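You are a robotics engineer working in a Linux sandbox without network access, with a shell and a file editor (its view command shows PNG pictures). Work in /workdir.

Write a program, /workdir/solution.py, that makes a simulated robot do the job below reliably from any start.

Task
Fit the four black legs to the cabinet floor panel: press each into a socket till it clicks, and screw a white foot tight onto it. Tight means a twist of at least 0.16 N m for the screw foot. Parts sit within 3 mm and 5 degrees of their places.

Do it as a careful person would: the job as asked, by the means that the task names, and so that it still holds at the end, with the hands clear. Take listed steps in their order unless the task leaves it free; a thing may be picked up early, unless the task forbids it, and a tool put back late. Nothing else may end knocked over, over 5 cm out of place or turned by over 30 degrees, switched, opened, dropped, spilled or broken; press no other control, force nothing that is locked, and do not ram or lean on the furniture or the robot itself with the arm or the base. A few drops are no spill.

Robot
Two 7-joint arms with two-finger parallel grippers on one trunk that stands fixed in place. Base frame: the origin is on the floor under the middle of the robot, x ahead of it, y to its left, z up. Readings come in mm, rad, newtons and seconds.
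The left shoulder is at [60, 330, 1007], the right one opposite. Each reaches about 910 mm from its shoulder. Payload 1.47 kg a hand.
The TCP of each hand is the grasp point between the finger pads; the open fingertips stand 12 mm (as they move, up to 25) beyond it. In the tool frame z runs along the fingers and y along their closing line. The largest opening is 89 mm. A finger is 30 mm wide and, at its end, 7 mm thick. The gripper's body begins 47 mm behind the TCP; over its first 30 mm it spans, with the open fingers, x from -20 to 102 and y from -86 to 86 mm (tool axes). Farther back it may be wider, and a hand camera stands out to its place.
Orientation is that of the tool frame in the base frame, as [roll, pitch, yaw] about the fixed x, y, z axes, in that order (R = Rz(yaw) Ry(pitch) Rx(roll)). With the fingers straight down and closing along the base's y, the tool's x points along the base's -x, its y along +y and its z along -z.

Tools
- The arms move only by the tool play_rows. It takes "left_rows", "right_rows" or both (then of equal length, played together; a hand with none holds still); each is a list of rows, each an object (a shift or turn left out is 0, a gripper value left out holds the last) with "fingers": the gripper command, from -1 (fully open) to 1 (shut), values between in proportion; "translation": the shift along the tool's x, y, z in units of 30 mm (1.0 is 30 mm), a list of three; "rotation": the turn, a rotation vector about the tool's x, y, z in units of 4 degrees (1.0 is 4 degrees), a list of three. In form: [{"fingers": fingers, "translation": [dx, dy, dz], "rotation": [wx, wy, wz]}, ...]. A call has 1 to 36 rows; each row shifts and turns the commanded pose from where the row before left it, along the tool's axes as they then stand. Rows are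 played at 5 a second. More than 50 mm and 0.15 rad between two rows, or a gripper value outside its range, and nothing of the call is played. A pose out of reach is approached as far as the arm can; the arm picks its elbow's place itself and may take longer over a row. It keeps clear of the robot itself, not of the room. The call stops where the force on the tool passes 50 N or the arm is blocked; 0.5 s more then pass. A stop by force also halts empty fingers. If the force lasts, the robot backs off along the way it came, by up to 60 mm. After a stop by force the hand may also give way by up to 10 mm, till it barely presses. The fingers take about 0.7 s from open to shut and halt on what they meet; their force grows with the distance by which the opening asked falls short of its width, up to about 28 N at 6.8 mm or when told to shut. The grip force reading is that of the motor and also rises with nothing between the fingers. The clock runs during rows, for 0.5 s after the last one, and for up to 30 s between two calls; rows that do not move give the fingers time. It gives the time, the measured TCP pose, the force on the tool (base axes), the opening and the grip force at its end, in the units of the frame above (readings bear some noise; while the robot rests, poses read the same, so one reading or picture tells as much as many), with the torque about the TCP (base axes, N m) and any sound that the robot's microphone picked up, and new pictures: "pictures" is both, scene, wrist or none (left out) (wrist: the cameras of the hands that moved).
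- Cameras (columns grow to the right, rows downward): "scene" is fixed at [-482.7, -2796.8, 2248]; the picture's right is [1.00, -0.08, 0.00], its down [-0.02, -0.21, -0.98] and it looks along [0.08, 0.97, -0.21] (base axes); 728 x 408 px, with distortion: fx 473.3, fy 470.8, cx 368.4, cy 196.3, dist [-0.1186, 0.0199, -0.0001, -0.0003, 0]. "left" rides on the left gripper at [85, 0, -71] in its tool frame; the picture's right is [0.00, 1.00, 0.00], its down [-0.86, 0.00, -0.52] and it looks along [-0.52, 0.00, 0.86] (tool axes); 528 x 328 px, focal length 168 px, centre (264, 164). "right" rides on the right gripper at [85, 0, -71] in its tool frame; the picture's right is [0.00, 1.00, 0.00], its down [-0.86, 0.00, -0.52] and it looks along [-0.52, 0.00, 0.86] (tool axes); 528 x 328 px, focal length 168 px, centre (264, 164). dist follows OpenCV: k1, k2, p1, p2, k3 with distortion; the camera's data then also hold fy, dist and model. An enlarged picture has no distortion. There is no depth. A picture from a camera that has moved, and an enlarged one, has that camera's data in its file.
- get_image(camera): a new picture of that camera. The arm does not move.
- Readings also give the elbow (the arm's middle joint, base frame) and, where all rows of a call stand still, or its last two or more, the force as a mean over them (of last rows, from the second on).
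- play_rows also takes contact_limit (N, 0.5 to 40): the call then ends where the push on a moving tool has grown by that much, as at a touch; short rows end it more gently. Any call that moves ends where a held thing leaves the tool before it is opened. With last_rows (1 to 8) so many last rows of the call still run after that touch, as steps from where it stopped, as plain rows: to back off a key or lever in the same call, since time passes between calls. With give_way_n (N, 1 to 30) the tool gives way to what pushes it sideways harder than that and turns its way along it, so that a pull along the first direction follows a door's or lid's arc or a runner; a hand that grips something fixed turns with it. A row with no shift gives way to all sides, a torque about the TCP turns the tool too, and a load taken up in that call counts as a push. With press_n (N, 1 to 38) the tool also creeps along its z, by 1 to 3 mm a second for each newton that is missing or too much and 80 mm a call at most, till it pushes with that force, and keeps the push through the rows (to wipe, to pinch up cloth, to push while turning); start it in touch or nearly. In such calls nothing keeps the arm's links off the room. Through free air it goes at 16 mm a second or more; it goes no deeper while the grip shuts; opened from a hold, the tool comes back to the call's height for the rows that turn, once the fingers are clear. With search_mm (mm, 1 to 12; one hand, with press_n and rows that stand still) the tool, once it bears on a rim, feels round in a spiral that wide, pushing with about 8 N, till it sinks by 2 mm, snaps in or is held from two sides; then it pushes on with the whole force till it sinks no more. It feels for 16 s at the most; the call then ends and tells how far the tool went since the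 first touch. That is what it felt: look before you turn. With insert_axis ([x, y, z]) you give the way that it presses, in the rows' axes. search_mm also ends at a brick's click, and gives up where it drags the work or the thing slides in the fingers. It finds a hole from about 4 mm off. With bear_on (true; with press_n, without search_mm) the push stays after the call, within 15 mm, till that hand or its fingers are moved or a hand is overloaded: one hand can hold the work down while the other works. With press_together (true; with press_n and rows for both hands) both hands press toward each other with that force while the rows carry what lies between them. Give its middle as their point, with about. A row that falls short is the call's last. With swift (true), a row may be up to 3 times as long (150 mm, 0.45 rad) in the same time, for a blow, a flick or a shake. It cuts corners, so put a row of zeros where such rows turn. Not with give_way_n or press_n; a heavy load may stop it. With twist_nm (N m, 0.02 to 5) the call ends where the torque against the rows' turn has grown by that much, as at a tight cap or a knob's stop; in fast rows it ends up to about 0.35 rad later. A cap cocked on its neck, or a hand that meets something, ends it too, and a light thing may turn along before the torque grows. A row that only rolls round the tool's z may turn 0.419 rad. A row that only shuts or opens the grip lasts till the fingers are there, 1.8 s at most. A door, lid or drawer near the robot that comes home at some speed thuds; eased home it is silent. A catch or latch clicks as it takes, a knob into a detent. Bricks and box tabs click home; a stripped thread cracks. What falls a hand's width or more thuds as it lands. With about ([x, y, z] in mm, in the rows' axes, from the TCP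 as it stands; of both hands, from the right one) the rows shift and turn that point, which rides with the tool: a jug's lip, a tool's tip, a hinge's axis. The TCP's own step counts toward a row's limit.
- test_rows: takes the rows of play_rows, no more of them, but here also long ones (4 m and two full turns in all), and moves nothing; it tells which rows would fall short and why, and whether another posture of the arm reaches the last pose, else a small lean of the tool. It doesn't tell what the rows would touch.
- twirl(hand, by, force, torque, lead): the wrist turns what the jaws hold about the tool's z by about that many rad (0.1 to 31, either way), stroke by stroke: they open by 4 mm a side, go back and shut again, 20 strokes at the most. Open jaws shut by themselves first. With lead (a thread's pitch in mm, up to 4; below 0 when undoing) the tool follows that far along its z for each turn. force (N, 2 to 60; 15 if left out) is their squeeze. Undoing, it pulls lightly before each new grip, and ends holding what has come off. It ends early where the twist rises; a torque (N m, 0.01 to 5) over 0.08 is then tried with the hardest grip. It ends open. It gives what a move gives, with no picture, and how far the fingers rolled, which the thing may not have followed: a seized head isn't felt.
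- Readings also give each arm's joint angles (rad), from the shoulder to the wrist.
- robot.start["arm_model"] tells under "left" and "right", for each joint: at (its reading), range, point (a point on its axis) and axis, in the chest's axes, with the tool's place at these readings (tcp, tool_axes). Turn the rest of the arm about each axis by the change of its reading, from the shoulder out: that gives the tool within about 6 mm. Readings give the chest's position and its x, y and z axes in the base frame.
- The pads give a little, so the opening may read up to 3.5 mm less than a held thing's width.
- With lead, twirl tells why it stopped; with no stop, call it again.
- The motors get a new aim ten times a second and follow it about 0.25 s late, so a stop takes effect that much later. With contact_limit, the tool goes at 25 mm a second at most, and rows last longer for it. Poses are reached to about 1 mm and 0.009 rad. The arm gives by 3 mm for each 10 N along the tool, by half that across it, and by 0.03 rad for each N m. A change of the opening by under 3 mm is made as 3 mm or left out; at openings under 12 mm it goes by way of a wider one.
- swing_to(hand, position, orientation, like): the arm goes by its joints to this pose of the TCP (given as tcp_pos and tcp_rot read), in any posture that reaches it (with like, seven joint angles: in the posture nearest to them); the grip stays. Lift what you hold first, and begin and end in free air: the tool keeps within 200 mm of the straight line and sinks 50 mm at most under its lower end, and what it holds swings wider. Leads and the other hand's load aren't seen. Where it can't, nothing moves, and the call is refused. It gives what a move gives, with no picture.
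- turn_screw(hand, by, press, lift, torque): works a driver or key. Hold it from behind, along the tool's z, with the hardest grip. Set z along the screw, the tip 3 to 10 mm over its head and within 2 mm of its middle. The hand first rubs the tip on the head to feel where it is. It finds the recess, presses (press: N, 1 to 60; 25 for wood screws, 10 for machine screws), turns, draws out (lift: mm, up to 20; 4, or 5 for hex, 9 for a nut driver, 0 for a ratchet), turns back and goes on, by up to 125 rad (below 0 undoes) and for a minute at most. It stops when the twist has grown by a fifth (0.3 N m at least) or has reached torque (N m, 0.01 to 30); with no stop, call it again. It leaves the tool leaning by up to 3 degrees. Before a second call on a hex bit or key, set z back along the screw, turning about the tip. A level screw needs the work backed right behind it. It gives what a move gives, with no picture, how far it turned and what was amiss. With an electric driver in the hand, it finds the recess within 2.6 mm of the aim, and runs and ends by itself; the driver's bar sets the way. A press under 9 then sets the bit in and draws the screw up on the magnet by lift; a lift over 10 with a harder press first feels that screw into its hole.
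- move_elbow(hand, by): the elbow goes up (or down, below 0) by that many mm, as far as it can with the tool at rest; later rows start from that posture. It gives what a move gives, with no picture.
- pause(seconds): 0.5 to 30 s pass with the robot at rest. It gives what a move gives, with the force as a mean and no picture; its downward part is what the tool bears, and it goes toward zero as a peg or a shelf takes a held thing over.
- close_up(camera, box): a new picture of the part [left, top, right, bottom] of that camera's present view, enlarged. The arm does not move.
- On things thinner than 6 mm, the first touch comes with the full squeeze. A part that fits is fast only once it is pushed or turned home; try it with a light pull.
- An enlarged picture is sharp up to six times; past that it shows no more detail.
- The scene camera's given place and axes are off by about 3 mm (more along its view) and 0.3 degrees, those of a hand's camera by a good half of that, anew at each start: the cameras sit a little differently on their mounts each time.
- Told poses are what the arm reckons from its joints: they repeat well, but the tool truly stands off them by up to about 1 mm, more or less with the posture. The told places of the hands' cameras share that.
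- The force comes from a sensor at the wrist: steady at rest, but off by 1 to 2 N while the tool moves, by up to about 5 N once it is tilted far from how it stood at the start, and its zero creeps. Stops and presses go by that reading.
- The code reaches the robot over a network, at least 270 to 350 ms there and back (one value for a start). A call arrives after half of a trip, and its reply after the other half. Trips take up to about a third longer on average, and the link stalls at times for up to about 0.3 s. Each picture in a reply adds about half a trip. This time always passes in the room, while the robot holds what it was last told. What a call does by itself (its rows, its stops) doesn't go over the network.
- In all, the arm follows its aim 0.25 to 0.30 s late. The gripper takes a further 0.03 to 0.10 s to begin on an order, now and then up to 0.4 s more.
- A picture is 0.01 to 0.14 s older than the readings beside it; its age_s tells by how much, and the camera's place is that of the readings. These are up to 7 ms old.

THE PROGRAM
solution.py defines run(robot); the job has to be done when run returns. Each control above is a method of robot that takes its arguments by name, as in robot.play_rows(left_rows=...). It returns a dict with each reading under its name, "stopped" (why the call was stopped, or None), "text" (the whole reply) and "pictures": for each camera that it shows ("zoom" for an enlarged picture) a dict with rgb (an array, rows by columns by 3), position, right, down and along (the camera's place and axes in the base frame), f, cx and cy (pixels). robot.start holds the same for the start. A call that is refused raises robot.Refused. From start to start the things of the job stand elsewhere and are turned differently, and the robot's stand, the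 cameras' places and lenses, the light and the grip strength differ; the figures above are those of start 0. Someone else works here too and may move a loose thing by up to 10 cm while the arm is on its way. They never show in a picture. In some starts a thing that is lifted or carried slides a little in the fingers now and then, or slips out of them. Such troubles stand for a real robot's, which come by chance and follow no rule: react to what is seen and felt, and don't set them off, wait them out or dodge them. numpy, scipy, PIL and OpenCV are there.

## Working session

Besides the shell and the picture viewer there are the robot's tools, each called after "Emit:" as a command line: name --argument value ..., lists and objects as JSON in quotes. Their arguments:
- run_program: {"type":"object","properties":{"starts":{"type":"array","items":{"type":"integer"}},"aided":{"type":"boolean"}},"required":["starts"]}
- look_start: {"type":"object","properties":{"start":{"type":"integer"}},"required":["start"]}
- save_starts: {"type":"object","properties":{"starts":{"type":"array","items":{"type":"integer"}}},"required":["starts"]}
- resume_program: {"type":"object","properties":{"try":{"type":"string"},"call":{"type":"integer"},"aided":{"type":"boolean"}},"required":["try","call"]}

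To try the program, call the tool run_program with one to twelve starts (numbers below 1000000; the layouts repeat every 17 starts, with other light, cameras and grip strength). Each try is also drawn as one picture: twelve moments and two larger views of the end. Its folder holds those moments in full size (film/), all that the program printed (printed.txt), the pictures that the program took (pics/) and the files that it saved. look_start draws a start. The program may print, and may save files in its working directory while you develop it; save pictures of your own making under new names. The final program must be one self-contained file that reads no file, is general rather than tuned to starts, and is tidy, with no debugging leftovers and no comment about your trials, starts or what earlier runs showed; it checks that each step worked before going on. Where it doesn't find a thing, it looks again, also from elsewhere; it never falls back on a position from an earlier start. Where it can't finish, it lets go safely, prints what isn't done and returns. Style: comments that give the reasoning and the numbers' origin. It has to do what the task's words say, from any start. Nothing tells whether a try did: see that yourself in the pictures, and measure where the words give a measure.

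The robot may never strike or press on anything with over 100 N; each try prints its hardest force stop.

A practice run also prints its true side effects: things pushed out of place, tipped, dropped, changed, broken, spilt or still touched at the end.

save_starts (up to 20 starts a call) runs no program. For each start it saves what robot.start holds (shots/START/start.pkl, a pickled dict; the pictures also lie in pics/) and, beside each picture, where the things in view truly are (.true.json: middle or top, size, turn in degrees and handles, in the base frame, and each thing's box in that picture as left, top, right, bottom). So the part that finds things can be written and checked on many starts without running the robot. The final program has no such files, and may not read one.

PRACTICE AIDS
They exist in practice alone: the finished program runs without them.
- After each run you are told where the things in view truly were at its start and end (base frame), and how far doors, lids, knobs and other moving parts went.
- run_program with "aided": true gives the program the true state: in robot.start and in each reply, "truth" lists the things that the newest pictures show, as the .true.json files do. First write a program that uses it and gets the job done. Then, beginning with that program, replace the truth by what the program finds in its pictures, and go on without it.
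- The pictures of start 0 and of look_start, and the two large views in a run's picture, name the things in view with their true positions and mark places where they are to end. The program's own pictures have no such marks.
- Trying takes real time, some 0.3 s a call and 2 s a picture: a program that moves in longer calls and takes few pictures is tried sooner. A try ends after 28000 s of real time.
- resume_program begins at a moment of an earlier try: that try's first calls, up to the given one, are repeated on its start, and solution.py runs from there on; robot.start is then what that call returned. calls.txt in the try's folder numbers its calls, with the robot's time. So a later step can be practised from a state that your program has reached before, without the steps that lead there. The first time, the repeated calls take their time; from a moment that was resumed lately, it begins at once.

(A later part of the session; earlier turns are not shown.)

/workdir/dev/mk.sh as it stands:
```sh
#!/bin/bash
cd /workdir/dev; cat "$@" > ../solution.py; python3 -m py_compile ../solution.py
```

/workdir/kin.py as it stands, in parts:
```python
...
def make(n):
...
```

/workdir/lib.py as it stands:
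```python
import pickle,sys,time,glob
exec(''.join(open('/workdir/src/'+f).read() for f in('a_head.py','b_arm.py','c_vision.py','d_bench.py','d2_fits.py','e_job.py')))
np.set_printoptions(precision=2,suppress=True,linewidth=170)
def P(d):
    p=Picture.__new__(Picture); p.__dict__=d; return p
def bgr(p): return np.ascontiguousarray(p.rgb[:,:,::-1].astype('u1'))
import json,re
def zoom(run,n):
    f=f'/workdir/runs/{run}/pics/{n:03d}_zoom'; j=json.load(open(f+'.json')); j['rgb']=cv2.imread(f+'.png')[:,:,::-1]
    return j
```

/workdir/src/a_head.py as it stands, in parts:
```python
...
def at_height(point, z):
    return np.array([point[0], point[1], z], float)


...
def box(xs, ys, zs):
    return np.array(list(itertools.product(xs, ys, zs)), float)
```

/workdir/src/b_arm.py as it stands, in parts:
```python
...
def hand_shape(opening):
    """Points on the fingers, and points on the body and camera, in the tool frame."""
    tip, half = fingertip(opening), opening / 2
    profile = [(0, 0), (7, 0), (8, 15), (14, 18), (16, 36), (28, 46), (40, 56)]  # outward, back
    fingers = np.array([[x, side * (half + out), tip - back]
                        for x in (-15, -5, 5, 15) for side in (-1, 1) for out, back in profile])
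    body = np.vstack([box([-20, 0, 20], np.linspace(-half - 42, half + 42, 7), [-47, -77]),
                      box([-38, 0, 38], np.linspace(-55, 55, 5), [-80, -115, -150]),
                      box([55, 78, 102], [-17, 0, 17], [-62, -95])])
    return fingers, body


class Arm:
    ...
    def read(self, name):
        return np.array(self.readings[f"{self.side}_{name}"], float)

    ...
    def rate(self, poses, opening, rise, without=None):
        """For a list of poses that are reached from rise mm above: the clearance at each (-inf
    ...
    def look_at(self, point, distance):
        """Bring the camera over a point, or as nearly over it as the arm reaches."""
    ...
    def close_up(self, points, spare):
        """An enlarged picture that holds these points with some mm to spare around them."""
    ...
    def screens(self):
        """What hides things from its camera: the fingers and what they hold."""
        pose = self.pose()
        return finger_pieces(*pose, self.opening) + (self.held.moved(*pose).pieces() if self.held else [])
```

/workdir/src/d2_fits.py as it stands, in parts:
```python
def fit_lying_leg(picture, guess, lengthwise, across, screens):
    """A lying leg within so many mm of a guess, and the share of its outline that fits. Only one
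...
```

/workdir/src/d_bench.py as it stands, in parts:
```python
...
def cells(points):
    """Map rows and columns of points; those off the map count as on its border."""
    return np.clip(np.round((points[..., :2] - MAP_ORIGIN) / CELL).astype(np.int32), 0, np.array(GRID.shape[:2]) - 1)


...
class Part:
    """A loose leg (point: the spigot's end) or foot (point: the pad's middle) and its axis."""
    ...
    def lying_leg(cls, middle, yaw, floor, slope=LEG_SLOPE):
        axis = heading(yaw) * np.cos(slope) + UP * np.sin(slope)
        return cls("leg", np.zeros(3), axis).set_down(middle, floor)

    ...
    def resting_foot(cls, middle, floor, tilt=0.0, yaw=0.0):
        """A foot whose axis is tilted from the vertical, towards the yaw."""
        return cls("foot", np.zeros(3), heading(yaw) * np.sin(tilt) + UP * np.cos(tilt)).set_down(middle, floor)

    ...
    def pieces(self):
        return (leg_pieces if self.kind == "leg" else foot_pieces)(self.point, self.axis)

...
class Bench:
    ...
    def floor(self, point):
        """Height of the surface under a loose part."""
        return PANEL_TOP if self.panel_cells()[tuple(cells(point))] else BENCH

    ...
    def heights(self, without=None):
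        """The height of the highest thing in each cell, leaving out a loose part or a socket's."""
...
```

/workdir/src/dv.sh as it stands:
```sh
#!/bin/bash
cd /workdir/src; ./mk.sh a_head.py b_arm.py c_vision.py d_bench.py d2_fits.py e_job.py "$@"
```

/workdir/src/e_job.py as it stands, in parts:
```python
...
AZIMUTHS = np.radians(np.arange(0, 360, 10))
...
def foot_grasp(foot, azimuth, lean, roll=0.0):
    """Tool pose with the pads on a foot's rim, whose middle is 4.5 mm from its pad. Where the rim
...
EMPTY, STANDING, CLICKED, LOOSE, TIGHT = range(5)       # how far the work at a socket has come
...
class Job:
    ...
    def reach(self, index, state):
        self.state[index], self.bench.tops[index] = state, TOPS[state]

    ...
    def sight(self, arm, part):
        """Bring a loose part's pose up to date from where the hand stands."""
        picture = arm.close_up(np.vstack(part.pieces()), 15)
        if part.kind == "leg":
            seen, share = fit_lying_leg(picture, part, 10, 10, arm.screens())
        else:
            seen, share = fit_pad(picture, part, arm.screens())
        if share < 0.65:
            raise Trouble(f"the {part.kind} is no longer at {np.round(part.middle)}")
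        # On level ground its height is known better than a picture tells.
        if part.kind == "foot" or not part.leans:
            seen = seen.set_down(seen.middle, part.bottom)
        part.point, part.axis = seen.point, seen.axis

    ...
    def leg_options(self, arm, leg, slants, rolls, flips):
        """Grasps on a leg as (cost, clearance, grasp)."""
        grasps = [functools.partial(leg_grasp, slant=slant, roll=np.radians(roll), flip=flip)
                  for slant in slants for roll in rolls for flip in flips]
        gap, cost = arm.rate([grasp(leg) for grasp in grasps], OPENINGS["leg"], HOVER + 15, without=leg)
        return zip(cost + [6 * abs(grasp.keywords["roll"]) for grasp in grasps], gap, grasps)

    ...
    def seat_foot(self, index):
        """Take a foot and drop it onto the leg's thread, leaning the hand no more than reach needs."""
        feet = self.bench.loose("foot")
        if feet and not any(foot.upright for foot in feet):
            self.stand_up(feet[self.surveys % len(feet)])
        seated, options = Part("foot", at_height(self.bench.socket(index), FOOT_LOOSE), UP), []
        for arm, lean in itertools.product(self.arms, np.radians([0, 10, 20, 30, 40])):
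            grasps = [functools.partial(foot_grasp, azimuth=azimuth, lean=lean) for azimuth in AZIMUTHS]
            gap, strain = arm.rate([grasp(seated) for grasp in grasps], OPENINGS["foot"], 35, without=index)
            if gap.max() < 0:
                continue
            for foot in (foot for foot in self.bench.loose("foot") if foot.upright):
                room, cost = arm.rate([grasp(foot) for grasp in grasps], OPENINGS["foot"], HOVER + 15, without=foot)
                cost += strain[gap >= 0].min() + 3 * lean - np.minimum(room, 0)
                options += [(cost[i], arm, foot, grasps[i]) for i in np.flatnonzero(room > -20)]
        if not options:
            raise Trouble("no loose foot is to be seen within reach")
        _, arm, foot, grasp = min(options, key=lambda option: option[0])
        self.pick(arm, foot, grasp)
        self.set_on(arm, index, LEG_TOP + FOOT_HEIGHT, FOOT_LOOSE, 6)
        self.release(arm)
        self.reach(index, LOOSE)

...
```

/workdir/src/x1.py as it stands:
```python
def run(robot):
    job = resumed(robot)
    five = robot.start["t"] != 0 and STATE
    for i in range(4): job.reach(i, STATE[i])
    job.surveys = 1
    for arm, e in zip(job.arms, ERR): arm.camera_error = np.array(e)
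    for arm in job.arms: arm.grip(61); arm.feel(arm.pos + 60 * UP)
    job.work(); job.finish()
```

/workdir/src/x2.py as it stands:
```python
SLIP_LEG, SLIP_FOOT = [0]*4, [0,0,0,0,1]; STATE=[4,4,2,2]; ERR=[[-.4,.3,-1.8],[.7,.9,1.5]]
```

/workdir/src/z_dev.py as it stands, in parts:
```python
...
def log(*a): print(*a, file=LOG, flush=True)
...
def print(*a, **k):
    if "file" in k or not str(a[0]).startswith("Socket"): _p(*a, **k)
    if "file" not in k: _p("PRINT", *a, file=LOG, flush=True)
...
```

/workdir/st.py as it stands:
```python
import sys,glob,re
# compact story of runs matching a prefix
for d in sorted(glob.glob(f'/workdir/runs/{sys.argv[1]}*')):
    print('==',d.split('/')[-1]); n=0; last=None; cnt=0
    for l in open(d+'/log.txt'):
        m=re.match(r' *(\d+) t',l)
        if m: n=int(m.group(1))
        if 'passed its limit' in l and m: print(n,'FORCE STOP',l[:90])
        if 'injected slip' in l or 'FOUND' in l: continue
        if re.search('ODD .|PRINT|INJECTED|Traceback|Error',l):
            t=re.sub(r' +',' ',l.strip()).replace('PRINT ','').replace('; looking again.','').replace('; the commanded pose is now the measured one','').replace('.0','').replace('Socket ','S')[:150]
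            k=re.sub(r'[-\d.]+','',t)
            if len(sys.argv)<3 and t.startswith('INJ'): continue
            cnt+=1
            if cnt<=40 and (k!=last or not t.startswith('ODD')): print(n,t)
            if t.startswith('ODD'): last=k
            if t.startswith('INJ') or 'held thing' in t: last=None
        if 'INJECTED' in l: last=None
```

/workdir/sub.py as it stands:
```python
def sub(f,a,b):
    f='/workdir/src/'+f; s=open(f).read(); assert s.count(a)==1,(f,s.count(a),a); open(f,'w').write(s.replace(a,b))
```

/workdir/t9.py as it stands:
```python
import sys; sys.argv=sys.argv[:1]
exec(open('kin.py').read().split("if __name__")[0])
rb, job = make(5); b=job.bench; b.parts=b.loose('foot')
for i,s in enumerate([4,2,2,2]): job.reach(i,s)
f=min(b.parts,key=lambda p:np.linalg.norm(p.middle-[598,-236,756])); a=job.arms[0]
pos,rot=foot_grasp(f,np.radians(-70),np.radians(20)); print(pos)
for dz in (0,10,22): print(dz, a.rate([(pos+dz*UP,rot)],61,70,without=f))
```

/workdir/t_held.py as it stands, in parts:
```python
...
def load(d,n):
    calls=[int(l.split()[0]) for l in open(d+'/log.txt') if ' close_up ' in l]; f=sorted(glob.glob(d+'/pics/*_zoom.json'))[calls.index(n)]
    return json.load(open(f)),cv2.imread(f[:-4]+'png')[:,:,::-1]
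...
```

```bash
cd /workdir; cat >> t9.py <<'EOF'
pos=np.array([595.6,-233.8,798.2]); F,B=hand_shape(61)
for name,pts in (('fingers',F),('body',B)):
    W=pos+pts@rot.T
    for c,r,top in (((583,-146),15.7,838),((583,-146),11.8,856),((707,-146),24,871),((641,-319),24,772)):
        d=np.hypot(np.maximum(0,np.linalg.norm(W[:,:2]-c,axis=1)-r),np.maximum(0,W[:,2]-top)); i=d.argmin(); print(name,c,top,d[i].round(1),pts[i])
for c,top in (((583,-146),856),((707,-146),871)): print('in tool frame', (np.array([*c,top])-pos)@rot)
EOF
python3 t9.py | tail -10; grep -A1 "^346 t767" runs/034_start5/log.txt | cut -c1-420
```

```text
fingers (583, -146) 838 57.5 [-15.   -46.5  -15.38]
fingers (583, -146) 856 61.4 [-15.   -46.5  -15.38]
fingers (707, -146) 871 42.7 [-15.   -70.5  -35.38]
fingers (641, -319) 772 53.7 [ 15.   -30.5   20.62]
body (583, -146) 838 24.4 [-38.  -27.5 -80. ]
body (583, -146) 856 14.4 [-38.  -27.5 -80. ]
body (707, -146) 871 38.2 [-20.  -72.5 -77. ]
body (641, -319) 772 103.9 [ 20.   -24.17 -47.  ]
in tool frame [-61.81 -18.19 -84.01]
in tool frame [ -16.83 -134.71  -83.6 ]
346 t767 l seat_foot/pick/feel 10 {'contact_limit': 8} p[ 595.6 -233.8  798.2] lean20 az-70 F[0.8 0.1 0.1] Tz-0.05 w61.1 q[ 0.3 -0.1  0.8 -0.4] STOP[stopped in row 7 (left hand): the force on the tool changed by as much] 
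      text: left joints allow a turn about the tool's z of: [2.793, -3.84] | stopped in row 7 (left hand): the force on the tool changed by as much as was asked; the commanded pose now lies on the row's line, as far along as the tool got
```

```bash
cd /workdir; awk '/^346 t767/{f=1} f&&/truth:/{print; n++} n>=1{exit}' runs/034_start5/log.txt | cut -c1-420;  awk '/^346 t767/{f=1} f&&/FOUND/{print; exit}' runs/034_start5/log.txt | cut -c1-250; awk '/^346 t767/{f=1} f&&/seat_foot\/pick|pick\/feel/{print; n++} n>=6{exit}' runs/034_start5/log.txt | cut -c1-150; grep -h "pick/feel\|travel/feel" runs/0[23]*/log.txt | grep STOP | cut -c1-140 | sort | uniq | head -20
```

```text
      truth: leg [583.0, -146.0, 809.0] y-70.0 t0; leg [707.0, -146.0, 809.0] y95.0 t0; leg [707.0, 74.0, 809.0] y92.0 t0; leg [583.0, 74.0, 809.0] y-157.0 t0; foot [598.0, -236.0, 756.0] y-58.0 t0; foot [489.0, -336.0, 756.0] y56.0 t0; foot [707.0, -146.0, 855.0] y-151.0 t0; foot [782.0, -150.0, 761.0] y-107.0 t74; panel [645.0, -36.0, 759.0] y-90.0 t0
      FOUND [4, 2, 2, 2] foot [ 488. -336.  756.] t0; foot [ 596. -236.  756.] t0; foot [ 779.8 -150.6  761.3] t75
346 t767 l seat_foot/pick/feel 10 {'contact_limit': 8} p[ 595.6 -233.8  798.2] lean20 az-70 F[0.8 0.1 0.1] Tz-0.05 w61.1 q[ 0.3 -0.1  0.8 -0.4] STOP[s
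379 t840 l seat_foot/pick/grip 1  p[701.4 -97.4 903.6] lean24 az-34 F[ 0.8  0.3 -0.4] Tz-0.07 w61.1 q[-0.1  0.1  0.8 -0. ]  
380 t843 l seat_foot/pick/travel 12  p[ 487.3 -333.8  829.7] lean20 az-60 F[ 0.9  0.1 -0.5] Tz-0.06 w61.1 q[ 0.  -0.   0.8 -0. ]  
382 t845 l advance/seat_foot/pick 1  p[ 487.  -333.9  818.6] lean20 az-60 F[ 0.6  0.4 -0.7] Tz-0.06 w61.1 q[ 0.  -0.   0.8 -0. ]  
383 t848 l seat_foot/pick/feel 9 {'contact_limit': 8} p[ 486.6 -333.8  776.3] lean20 az-60 F[0.7 0.5 0.2] Tz-0.06 w61.1 q[ 0.1 -0.   0.8 -0. ]  
384 t850 l seat_foot/pick/grip 1  p[ 486.4 -333.7  776.1] lean20 az-60 F[ 0.6  0.5 -0.1] Tz-0.06 w47.7 q[ 0.1 -0.   0.8 -0. ]  
 51 t1163 r stand_up/pick/feel 10 {'contact_limit': 8} p[ 792.6 -159.   800. ] lean16 az-3 F[-1.2 -1.6  1.3] Tz0.03 w61.1 q[-0.   0.3  0.9  
191 t1516 r stand_up/pick/feel 9 {'contact_limit': 8} p[ 793.2 -158.9  799.7] lean16 az-3 F[-1.1 -1.   1.1] Tz-0.01 w60.8 q[-0.1  0.3  0.9  
290 t1736 r stand_up/pick/feel 9 {'contact_limit': 8} p[ 792.8 -159.2  799.4] lean16 az-3 F[-0.3 -2.   0.7] Tz0.05 w60.8 q[0.1 0.1 0.9 0.2] 
346 t767 l seat_foot/pick/feel 10 {'contact_limit': 8} p[ 595.6 -233.8  798.2] lean20 az-70 F[0.8 0.1 0.1] Tz-0.05 w61.1 q[ 0.3 -0.1  0.8 -0
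361 t1883 r stand_up/pick/feel 9 {'contact_limit': 8} p[ 790.8 -151.4  799.4] lean10 az-7 F[-1.  -1.7  1.7] Tz0.04 w60.8 q[-0.1  0.   1.1  0
```

```bash
cd /workdir; cat > e10.py <<'EOF'
from sub import sub
sub('b_arm.py','box([-38, 0, 38], np.linspace(-55, 55, 5), [-80, -115, -150])','box([-55, -24, 7, 38], np.linspace(-55, 55, 5), [-80, -115, -150])')
sub('e_job.py','''                cost += strain[gap >= 0].min() + 3 * lean - np.minimum(room, 0)
''','''                cost += strain[gap >= 0].min() + 3 * lean - np.minimum(room - 5, 0)
''')
sub('e_job.py','''        picture = arm.close_up(np.vstack(part.pieces()), 15)
        if part.kind == "leg":
            seen, share = fit_lying_leg(picture, part, 10, 10, arm.screens())''','''        picture = arm.close_up(np.vstack(part.pieces()), 25)
        if part.kind == "leg":      # which may have rolled on a little
            seen, share = fit_lying_leg(picture, part, 10, 21, arm.screens())''')
EOF
python3 e10.py; (python3 kin.py 0 1 2 3 4 5 6 7 8 > k1.txt &  python3 kin.py 9 10 11 12 13 14 15 16 > k2.txt; wait); cat k1.txt k2.txt | grep -v "^ \[" | cut -c1-170; echo 'SLIP_LEG, SLIP_FOOT = [0]*4, [0,0,0,0,1]; STATE=[4,4,4,2]; ERR=[[.7,.7,-2.1],[3.3,.9,-4.9]]' > src/x2.py; src/dv.sh z_dev.py z_path.py x2.py z_slip.py z_res.py x1.py
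```

```text
leg rows/run 115  mean fall 54  sum fall/run 6190  rows fall>50: 60  >110: 0  x<550&fall>30: 15
foot rows/run 67  mean fall 96  sum fall/run 6427  rows fall>50: 55  >110: 30  x<550&fall>30: 7
carries/run 10.11111111111111 travel rows 540.3333333333334 q min [-0.81 -0.6   0.    0.8  -1.51  0.3  -3.11] max [1.24 1.21 0.   2.45 1.21 1.87 3.05] cpu 141.604633349
q7 beyond 2.9: 10 [[ 0.18 -0.38  0.    2.14  0.    1.38 -2.96]
leg rows/run 123  mean fall 51  sum fall/run 6279  rows fall>50: 57  >110: 0  x<550&fall>30: 17
foot rows/run 65  mean fall 97  sum fall/run 6285  rows fall>50: 56  >110: 29  x<550&fall>30: 7
carries/run 10.375 travel rows 576.125 q min [-0.63 -0.57  0.    0.69 -1.67  0.45 -3.  ] max [1.24 1.18 0.   2.55 1.71 1.85 2.55] cpu 124.974448432
q7 beyond 2.9: 3 [[ 0.14  0.14  0.    1.8   0.    1.21 -3.  ]
```

Emit:
resume_program --try "034_start3" --call 458 --aided true

```text
start 3: the program ran to its end; ended at 1422 s after 135 calls; force stops 0; side effects: none; picture: runs/036_start3/film.png
truly, at the start (base frame, mm): cabinet leg middle [806.0, 201.0, 757.0], turned -100.0 degrees; cabinet leg middle [442.0, 256.0, 757.0], turned -24.0 degrees; cabinet leg middle [466.0, 30.0, 757.0], turned 66.0 degrees; cabinet leg middle [546.0, 244.0, 757.0], turned 110.0 degrees; screw foot middle [700.0, -260.0, 756.0], turned 98.0 degrees; screw foot middle [484.0, -289.0, 756.0], turned -100.0 degrees; screw foot middle [471.0, -186.0, 756.0], turned 139.0 degrees; screw foot middle [613.0, -368.0, 756.0], turned -147.0 degrees; blue pipe stub middle [580.0, 345.0, 780.0], turned -90.0 degrees; red pipe stub middle [630.0, 345.0, 780.0], turned -90.0 degrees; blue pipe stub middle [580.0, 395.0, 780.0], turned -90.0 degrees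; red pipe stub middle [630.0, 395.0, 780.0], turned -90.0 degrees; pipe block middle [605.0, 395.0, 752.0], turned -90.0 degrees; blue pipe stub middle [580.0, 445.0, 780.0], turned -90.0 degrees; red pipe stub middle [630.0, 445.0, 780.0], turned -90.0 degrees; pressure gauge middle [700.0, 355.0, 757.0], turned -90.0 degrees
truly, at the end (base frame, mm): cabinet leg middle [585.0, 72.0, 809.0], turned 66.0 degrees; cabinet leg middle [709.0, 72.0, 809.0], turned 148.0 degrees; cabinet leg middle [708.0, -148.0, 809.0], turned 153.0 degrees; cabinet leg middle [584.0, -148.0, 809.0], turned 45.0 degrees; screw foot middle [585.0, 72.0, 855.0], turned -76.0 degrees; screw foot middle [584.0, -148.0, 855.0], turned -112.0 degrees; screw foot middle [709.0, 72.0, 855.0], turned 128.0 degrees; blue pipe stub middle [580.0, 445.0, 780.0], turned -90.0 degrees; blue pipe stub middle [580.0, 395.0, 780.0], turned -90.0 degrees; red pipe stub middle [630.0, 445.0, 780.0], turned -90.0 degrees; blue pipe stub middle [580.0, 345.0, 780.0], turned -90.0 degrees; red pipe stub middle [630.0, 395.0, 780.0], turned -90.0 degrees; pipe block middle [605.0, 395.0, 752.0], turned -90.0 degrees; red pipe stub middle [630.0, 345.0, 780.0], turned -90.0 degrees
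Done: four legs have clicked, and four feet are tight.
```

```bash
cd /workdir; python3 st.py 036 x | cut -c1-150;  grep -E "FOUND" runs/036_start3/log.txt | cut -c1-150
```

```text
== 036_start3
36 ODD foot [810, -282, 761] t75 y-159
135 Done: four legs have clicked, and four feet are tight.
      FOUND [4, 4, 4, 2] foot [ 810.  -282.5  761.5] t75
```

```bash
cd /workdir; rm -rf src_bak3; cp -r src src_bak3; src/dv.sh; python3 - <<'EOF'
import ast,re
s=open('solution.py').read(); t=ast.parse(s)
names=set()
for n in ast.walk(t):
    if isinstance(n,(ast.FunctionDef,ast.ClassDef)): names.add(n.name)
for n in t.body:
    if isinstance(n,ast.Assign):
        for x in ast.walk(n.targets[0]):
            if isinstance(x,ast.Name): names.add(x.id)
print('unused:',[n for n in names if len(re.findall(r'\b'+n+r'\b',s))<2])
L=s.split('\n'); print(len(L), 'lines; >100:',sum(len(l)>100 for l in L),'>110:',sum(len(l)>110 for l in L))
for i,l in enumerate(L):
    if len(l)>110: print(i+1,len(l),l.strip()[:70])
EOF
cat src/mk.sh; sed -n '/def route/,/def move_elbow/p' src/b_arm.py
```

```text
unused: []
1490 lines; >100: 67 >110: 19
237 117 strain += 15 * ((np.linalg.norm(pos - missed_pos, axis=1) < 25) & ((ro
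512 112 miss = offsets[best] + window / 15 * np.clip((high - low) / (4 * peak 
630 113 - patch(lambda u, v: np.abs(np.maximum(np.abs(u) - 53, np.abs(v) - 24)
640 111 score = np.min(quarters, axis=0) - np.maximum(mean_over(light, lambda 
655 117 return np.clip(np.round((points[..., :2] - MAP_ORIGIN) / CELL).astype(
686 112 return cls("foot", np.zeros(3), heading(yaw) * np.sin(tilt) + UP * np.
690 116 return Part(self.kind, self.point + at_height(middle[:2] - self.middle
775 117 taken = [footprint(np.vstack(pieces)) for pieces in [foot_pieces(at_he
780 111 return ([Part.lying_leg(place, yaw, self.floor(place)) for place, yaw 
781 113 [Part.resting_foot(place, self.floor(place)) for place in rings + find
811 114 pieces = self.fittings(without) + [p for part in self.parts if part is
826 113 change, share = fit(picture, lambda change: place(change).pieces(), [l
981 113 poses = [(at_height(socket, self.bench.tops[index] + 63), leaning(arm.
1323 118 askew = np.array([np.arccos(np.clip(-rot[:, 2] @ foot.axis, -1, 1)) + 
1358 116 room, cost = arm.rate([grasp(foot) for grasp in grasps], OPENINGS["foo
1374 120 poses = [foot_grasp(Part("foot", top, UP), arm.outward(top) + a, lean)
1384 112 above = foot_grasp(Part("foot", at_height(self.bench.socket(index), FO
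1407 111 stopped = arm.play([(foot.point + turn(-a * UP) @ (pos - foot.point) -
1450 114 steps = {EMPTY: self.stand_leg, STANDING: self.press_leg, CLICKED: sel
#!/bin/bash
cd /workdir/src; cat "$@" > ../solution.py; python3 -m py_compile ../solution.py
    def route(self, pos, rot):
        """Positions and rotations, a row apart, that lead over everything to a pose or above it.

        The way is a straight line in the joints, so that no joint runs into its limit, and is
        raised wherever it would pass within 20 mm of anything. A part is carried no higher than
        that and at 125 mm/s, so that it does not go far if it slips.
        """
        start = self.read("joint angles")
        goal = self.chain.solve(pos[None], rot[None])[0][0]
        share = np.linspace(0, 1, 2 + int(np.abs(goal - start).max() / 0.02))[:, None]
        joints = start + share * (goal - start)
        p, r, points, _ = self.chain.forward(joints)
        if self.held:
            # From jaws that slant, a slipping part would slide off sideways and roll far.
            closing, wrist = r[:, :, 1], points[:, 5]
            slant = np.arcsin(closing[:, 2:])
            level = turn(unit(np.cross(closing, UP)) * ((1 - share) * slant[0] + share * slant[-1] - slant))
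            p, r = wrist + (level @ (p - wrist)[..., None])[..., 0], level @ r
        p += (1 - share) * (self.pos - p[0]) + share * (pos - p[-1])
        r[0], r[-1] = self.rot, rot
        load = np.vstack(self.held.pieces())[::4] if self.held else None
        lift = 20 - self.clearance(p, r, joints, self.opening, load, margin=20)
        fixed = [0, -1] if self.held else slice(None)       # where the way must not sink
        lift[fixed] = np.maximum(lift[fixed], 0)
        # Rise early and sink late, at 45 degrees, since the arm cuts corners.
        run = np.r_[0, np.cumsum(np.linalg.norm(np.diff(p[:, :2], axis=0), axis=1) + 1)]
        p[:, 2] = (p[:, 2] + lift - np.abs(run[:, None] - run)).max(1)
        rows = np.maximum(np.linalg.norm(np.diff(p, axis=0), axis=1) / (25 if self.held else 35),
                          np.linalg.norm(turn_vector(r[:-1].transpose(0, 2, 1) @ r[1:]), axis=1) / 0.12)
        kept = np.r_[0, np.flatnonzero(np.diff(np.floor(np.cumsum(rows)))) + 1, -1]
        return p[kept], r[kept]

    def travel(self, pos, rot):
        """Go to a pose by its route, ending with a slow descent if it is low."""
        self.take_stock()
        p, r = self.route(pos, rot)
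        stopped = self.play(list(zip(p[:1], r[:1])) + list(zip(p, r)))
        if stopped:
            raise Trouble(f"the {self.side} arm was stopped near {np.round(self.pos)}: {stopped}")
        # The elbow drifts sideways over many rows; at its highest it is where the plans assume it.
        if abs(self.read("joint angles")[2]) > 0.55:
            self.move_elbow(150)
        if p[-1, 2] - pos[2] > 0.5:
            self.feel(pos)

    def move_elbow(self, by):
```

```bash
cd /workdir; cat > moved.py <<'EOF'
import glob,re,pickle,json,numpy as np
# loose parts whose true place changed before the program first gripped anything near them
for f in sorted(glob.glob('runs/0[23]*/log.txt')):
    n=int(f.split('start')[1].split('/')[0])%17
    T0=[t for t in pickle.load(open(f'data/g{n}.pkl','rb'))['truth'] if t['name'] in('cabinet leg','screw foot')]
    out=[];call=0
    for l in open(f):
        m=re.match(r' *(\d+) t',l)
        if m: call=int(m.group(1))
        if 'pick/grip' in l and re.search(r' w(3\d|4[6-9])\.',l): break
        if 'truth:' in l:
            for k,x,y,z,yaw,t in re.findall(r'(leg|foot) \[(\S+), (\S+), (\S+)\] y(\S+) t(\d+)',l):
                p=np.array([float(x),float(y)]); q=min(T0,key=lambda t:np.linalg.norm(p-t['centre'][:2])); d=np.linalg.norm(p-q['centre'][:2])
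                dy=abs((float(yaw)-q['yaw']+180)%360-180)
                if float(z)<800 and (d>8 or dy>10) and not any(o[1:3]==(x,y) for o in out): out.append((k,x,y,call,round(d),round(dy)))
    if out and len(out)<4: print(f.split('/')[1],out)
EOF
python3 moved.py
```

```text
033_start12 [('leg', '268.0', '222.0', 35, 202, 106)]
035_start5 [('foot', '622.0', '-287.0', 35, 37, 132), ('foot', '782.0', '-150.0', 35, 136, 77)]
036_start3 [('foot', '810.0', '-282.0', 36, 112, 103)]
```

```bash
cd /workdir; for r in 031_start13 031_start14; do grep -n "truth:" runs/$r/log.txt | grep -oE "^[0-9]+:|leg \[(49[0-9]|65[0-9])\.0, 1[2-5][0-9]\.0, 757.0\] y\S+" | tr '\n' ' ' | sed -E 's/([0-9]+: )+([0-9]+: )/\2/g' | cut -c1-700; echo; done; grep -B8 "CARRY leg l 11" runs/031_start13/log.txt | cut -c1-170
```

```text
22: leg [492.0, 150.0, 757.0] y86.0 26: leg [492.0, 150.0, 757.0] y86.0 33: leg [492.0, 150.0, 757.0] y86.0 38: leg [492.0, 150.0, 757.0] y86.0 43: leg [492.0, 150.0, 757.0] y86.0 60: leg [492.0, 150.0, 757.0] y86.0 65: leg [492.0, 150.0, 757.0] y86.0 70: leg [492.0, 150.0, 757.0] y86.0 78: leg [492.0, 150.0, 757.0] y86.0 88: leg [492.0, 150.0, 757.0] y86.0 91: leg [492.0, 150.0, 757.0] y86.0 101: leg [492.0, 150.0, 757.0] y86.0 120: leg [492.0, 150.0, 757.0] y86.0 279: 

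23: leg [656.0, 122.0, 757.0] y137.0 27: leg [656.0, 122.0, 757.0] y137.0 33: leg [656.0, 122.0, 757.0] y137.0 37: leg [656.0, 122.0, 757.0] y137.0 42: leg [656.0, 122.0, 757.0] y137.0 47: leg [656.0, 122.0, 757.0] y137.0 52: leg [656.0, 122.0, 757.0] y137.0 57: leg [656.0, 122.0, 757.0] y137.0 76: leg [656.0, 122.0, 757.0] y137.0 86: leg [656.0, 122.0, 757.0] y137.0 89: leg [656.0, 122.0, 757.0] y137.0 101: leg [656.0, 122.0, 757.0] y137.0 119: leg [656.0, 122.0, 757.0] y137.0 263: 

 75 t0 l pick/sight/close_up close_up  p[498.2 150.7 822.8] lean3 az0 F[ 0.2 -0.1  0.7] Tz-0.01 w43.6 q[-0.1  0.1  0.8  0.3]  
      truth: leg [707.0, -45.0, 809.0] y-80.0 t0; leg [492.0, 150.0, 757.0] y86.0 t93; leg [661.0, 316.0, 757.0] y72.0 t93; foot [735.0, -128.0, 756.0] y178.0 t0; foot [3
      fit#29 pick/sight/fit_lying_leg change[1.41, -0.86, 0.0, -0.0, -0.0] share 0.80 mid[486.3 150.5 757.3]
 76 t194 l stand_leg/fetch_leg/pick 1  p[499.8 150.4 813.1] lean3 az0 F[0.1 0.  0. ] Tz0.00 w43.6 q[-0.1  0.1  0.7  0.3]  
 77 t197 l fetch_leg/pick/feel 10 {'contact_limit': 8} p[499.9 150.  768. ] lean2 az-0 F[ 0.2 -0.3  0.4] Tz0.00 w43.6 q[-0.1  0.1  0.6  0.3]  
 78 t198 l fetch_leg/pick/grip 1  p[499.4 150.2 767.7] lean2 az-0 F[ 0.2 -0.3  0.5] Tz0.00 w31.1 q[-0.1  0.1  0.6  0.3]  
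 79 t199 l stand_leg/fetch_leg/pick 1  p[499.3 150.5 775.8] lean2 az-0 F[ 0.4 -0.5 -0.1] Tz-0.01 w31.1 q[-0.1  0.1  0.6  0.3]  
 80 t201 l stand_leg/fetch_leg/pick 2  p[499.8 150.1 793.1] lean2 az-0 F[ 0.3 -0.3  0. ] Tz-0.01 w31.1 q[-0.1  0.1  0.7  0.3]  
CARRY leg l 11 (494,150 h38 t93 y-0) (485,125 h35 t92 y6) (473,99 h32 t92 y13) (467,87 h33 t92 y17) (454,63 h37 t92 y23) (440,40 h40 t93 y30) max 40
```

```bash
cd /workdir; for r in 019_start6 023_start8 028_start10 029_start14; do echo == $r; grep -m1 -B4 "is no longer at" runs/$r/log.txt | grep -E "truth|PRINT" | sed -E 's/foot \[[^;]*;? ?//g' | cut -c1-230; done; grep -h "cabinet leg" /dev/null; python3 - <<'EOF'
import pickle
for n in (6,8,10,14): print(n,[t['centre'][:2] for t in pickle.load(open(f'/workdir/data/g{n}.pkl','rb'))['truth'] if t['name']=='cabinet leg'])
EOF
```

```text
== 019_start6
      truth: leg [584.0, 73.0, 809.0] y138.0 t0; leg [708.0, 74.0, 809.0] y-90.0 t0; leg [585.0, -147.0, 809.0] y75.0 t0; leg [709.0, -146.0, 809.0] y86.0 t0; panel [646.0, -36.0, 759.0] y-90.0 t0
PRINT Socket 2: the foot is no longer at [ 418. -108.  756.].
== 023_start8
      truth: leg [707.0, -194.0, 809.0] y-70.0 t0; leg [844.0, 232.0, 757.0] y-56.0 t93; leg [684.0, 165.0, 757.0] y76.0 t93; leg [707.0, 26.0, 809.0] y92.0 t0; 
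PRINT Socket 3: the leg is no longer at [767. 216. 756.].
== 028_start10
      truth: leg [449.0, 176.0, 757.0] y67.0 t93; leg [839.0, 218.0, 757.0] y68.0 t93; leg [707.0, -196.0, 809.0] y-149.0 t0; leg [553.0, -312.0, 757.0] y6.0 t93; panel [645.0, -86.0, 759.0] y-90.0 t0
PRINT Socket 2: the leg is no longer at [440. 160. 757.]; looking again.
== 029_start14
      truth: leg [628.0, 162.0, 757.0] y176.0 t93; leg [707.0, -195.0, 809.0] y121.0 t0; leg [761.0, 154.0, 757.0] y-125.0 t93; leg [278.0, -324.0, 17.0] y-131.0 t93; panel [645.0, -85.0, 759.0] y-90.0 t0
PRINT Socket 2: the leg is no longer at [640. 160. 757.]; looking again.
6 [[731.0, 193.0], [608.0, 197.0], [444.0, 124.0], [471.0, 280.0]]
8 [[388.0, 65.0], [767.0, 216.0], [684.0, 165.0], [516.0, 154.0]]
10 [[541.0, 192.0], [780.0, 119.0], [650.0, 175.0], [815.0, 254.0]]
14 [[777.0, 201.0], [656.0, 122.0], [737.0, 99.0], [486.0, 118.0]]
```

```bash
cd /workdir; cat > cover2.py <<'EOF'
import sys; A=sys.argv[1:]; sys.argv=sys.argv[:1]
exec(open('kin.py').read().split("if __name__")[0])
rb, job = make(int(A[0])); b=job.bench; b.parts=[]
for i in range(4): job.reach(i, CLICKED if i<2 or A[1]=='foot' else EMPTY)
H=b.heights(); b.heights=lambda without=None: H
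_w=widened; C={}
def widened(im,r):
    if im is not H: return _w(im,r)
    if r not in C: C[r]=_w(im,r)
    return C[r]
YS=range(460,-361,-70) if A[1]=='leg' else range(60,-401,-50)
print('     ', ' '.join(f'{y:5d}' for y in YS))
for x in (920,890,860,830,790,450,330,280):
    row=[]
    for y in YS:
        p=np.array([x,y,0.]); fl=b.floor(p)
        if widened(H,20)[tuple(cells(p))]>fl: row.append('    .'); continue
        ok=soft=0
        if A[1]=='leg':
            for yaw in AZIMUTHS[:18:3]:
                leg=Part.lying_leg(p,yaw+.2,fl)
                g=max(gap for arm in job.arms for _,gap,_ in job.leg_options(arm, leg, np.radians(np.arange(45, 136, 15)), range(-30, 31, 10), [1, -1]))
                ok+=g>=0; soft+=g>-20
        else:
            f=Part.resting_foot(p,fl); g=max(arm.rate([foot_grasp(f,a,l) for a in AZIMUTHS for l in np.radians([0,10,20,30,40])],61,70)[0].max() for arm in job.arms); ok+=g>=0; soft+=g>-20
        try: job.use=lambda a:a; arm=job.arms[0] if y>-150 else job.arms[1]; arm.travel=lambda *a:None; arm.look_at(at_height(p,757),290); v=' '
        except Trouble: v='!'
        row.append(f' {ok}/{soft}{v}')
    print(x,' ',' '.join(row),flush=True)
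EOF
(python3 cover2.py 8 leg > k1.txt & python3 cover2.py 8 foot > k2.txt; wait); cat k1.txt k2.txt
```

```text
        460   390   320   250   180   110    40   -30  -100  -170  -240  -310
920       .     .     .     .     .     .     .     .     .     .     .     .
890       .     .  3/6   6/6      .     .     .     .     .     .     .     .
860       .     .  5/5   6/6      .     .     .     .     .     .     .  2/2 
830       .     .  5/6   6/6      .     .     .     .     .     .     .  6/6 
790       .     .     .  6/6   6/6      .     .     .     .  1/3   3/3   6/6 
450    6/6   6/6   6/6   6/6   6/6   6/6   6/6   6/6   6/6   6/6   6/6   6/6 
330    6/6   6/6   6/6   6/6   6/6   6/6   6/6   6/6   6/6   6/6   6/6   6/6 
280    6/6   6/6   6/6   6/6   6/6   6/6   6/6   6/6   6/6   6/6   6/6   6/6 
         60    10   -40   -90  -140  -190  -240  -290  -340  -390
920       .     .     .     .     .     .     .     .     .     .
890       .     .     .     .     .     .     .     .  0/0   1/1 
860       .     .     .     .     .     .     .     .  1/1   1/1 
830       .     .     .     .     .     .     .     .  1/1   1/1 
790       .     .     .     .     .  0/0   0/0   1/1   1/1   1/1 
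450    1/1   1/1   1/1   1/1   1/1   1/1   1/1   1/1   1/1   1/1 
330    1/1   1/1   1/1   1/1   1/1   1/1   1/1   1/1   1/1   1/1 
280    1/1   1/1   1/1   1/1   1/1   1/1   1/1   1/1   1/1   1/1 
```

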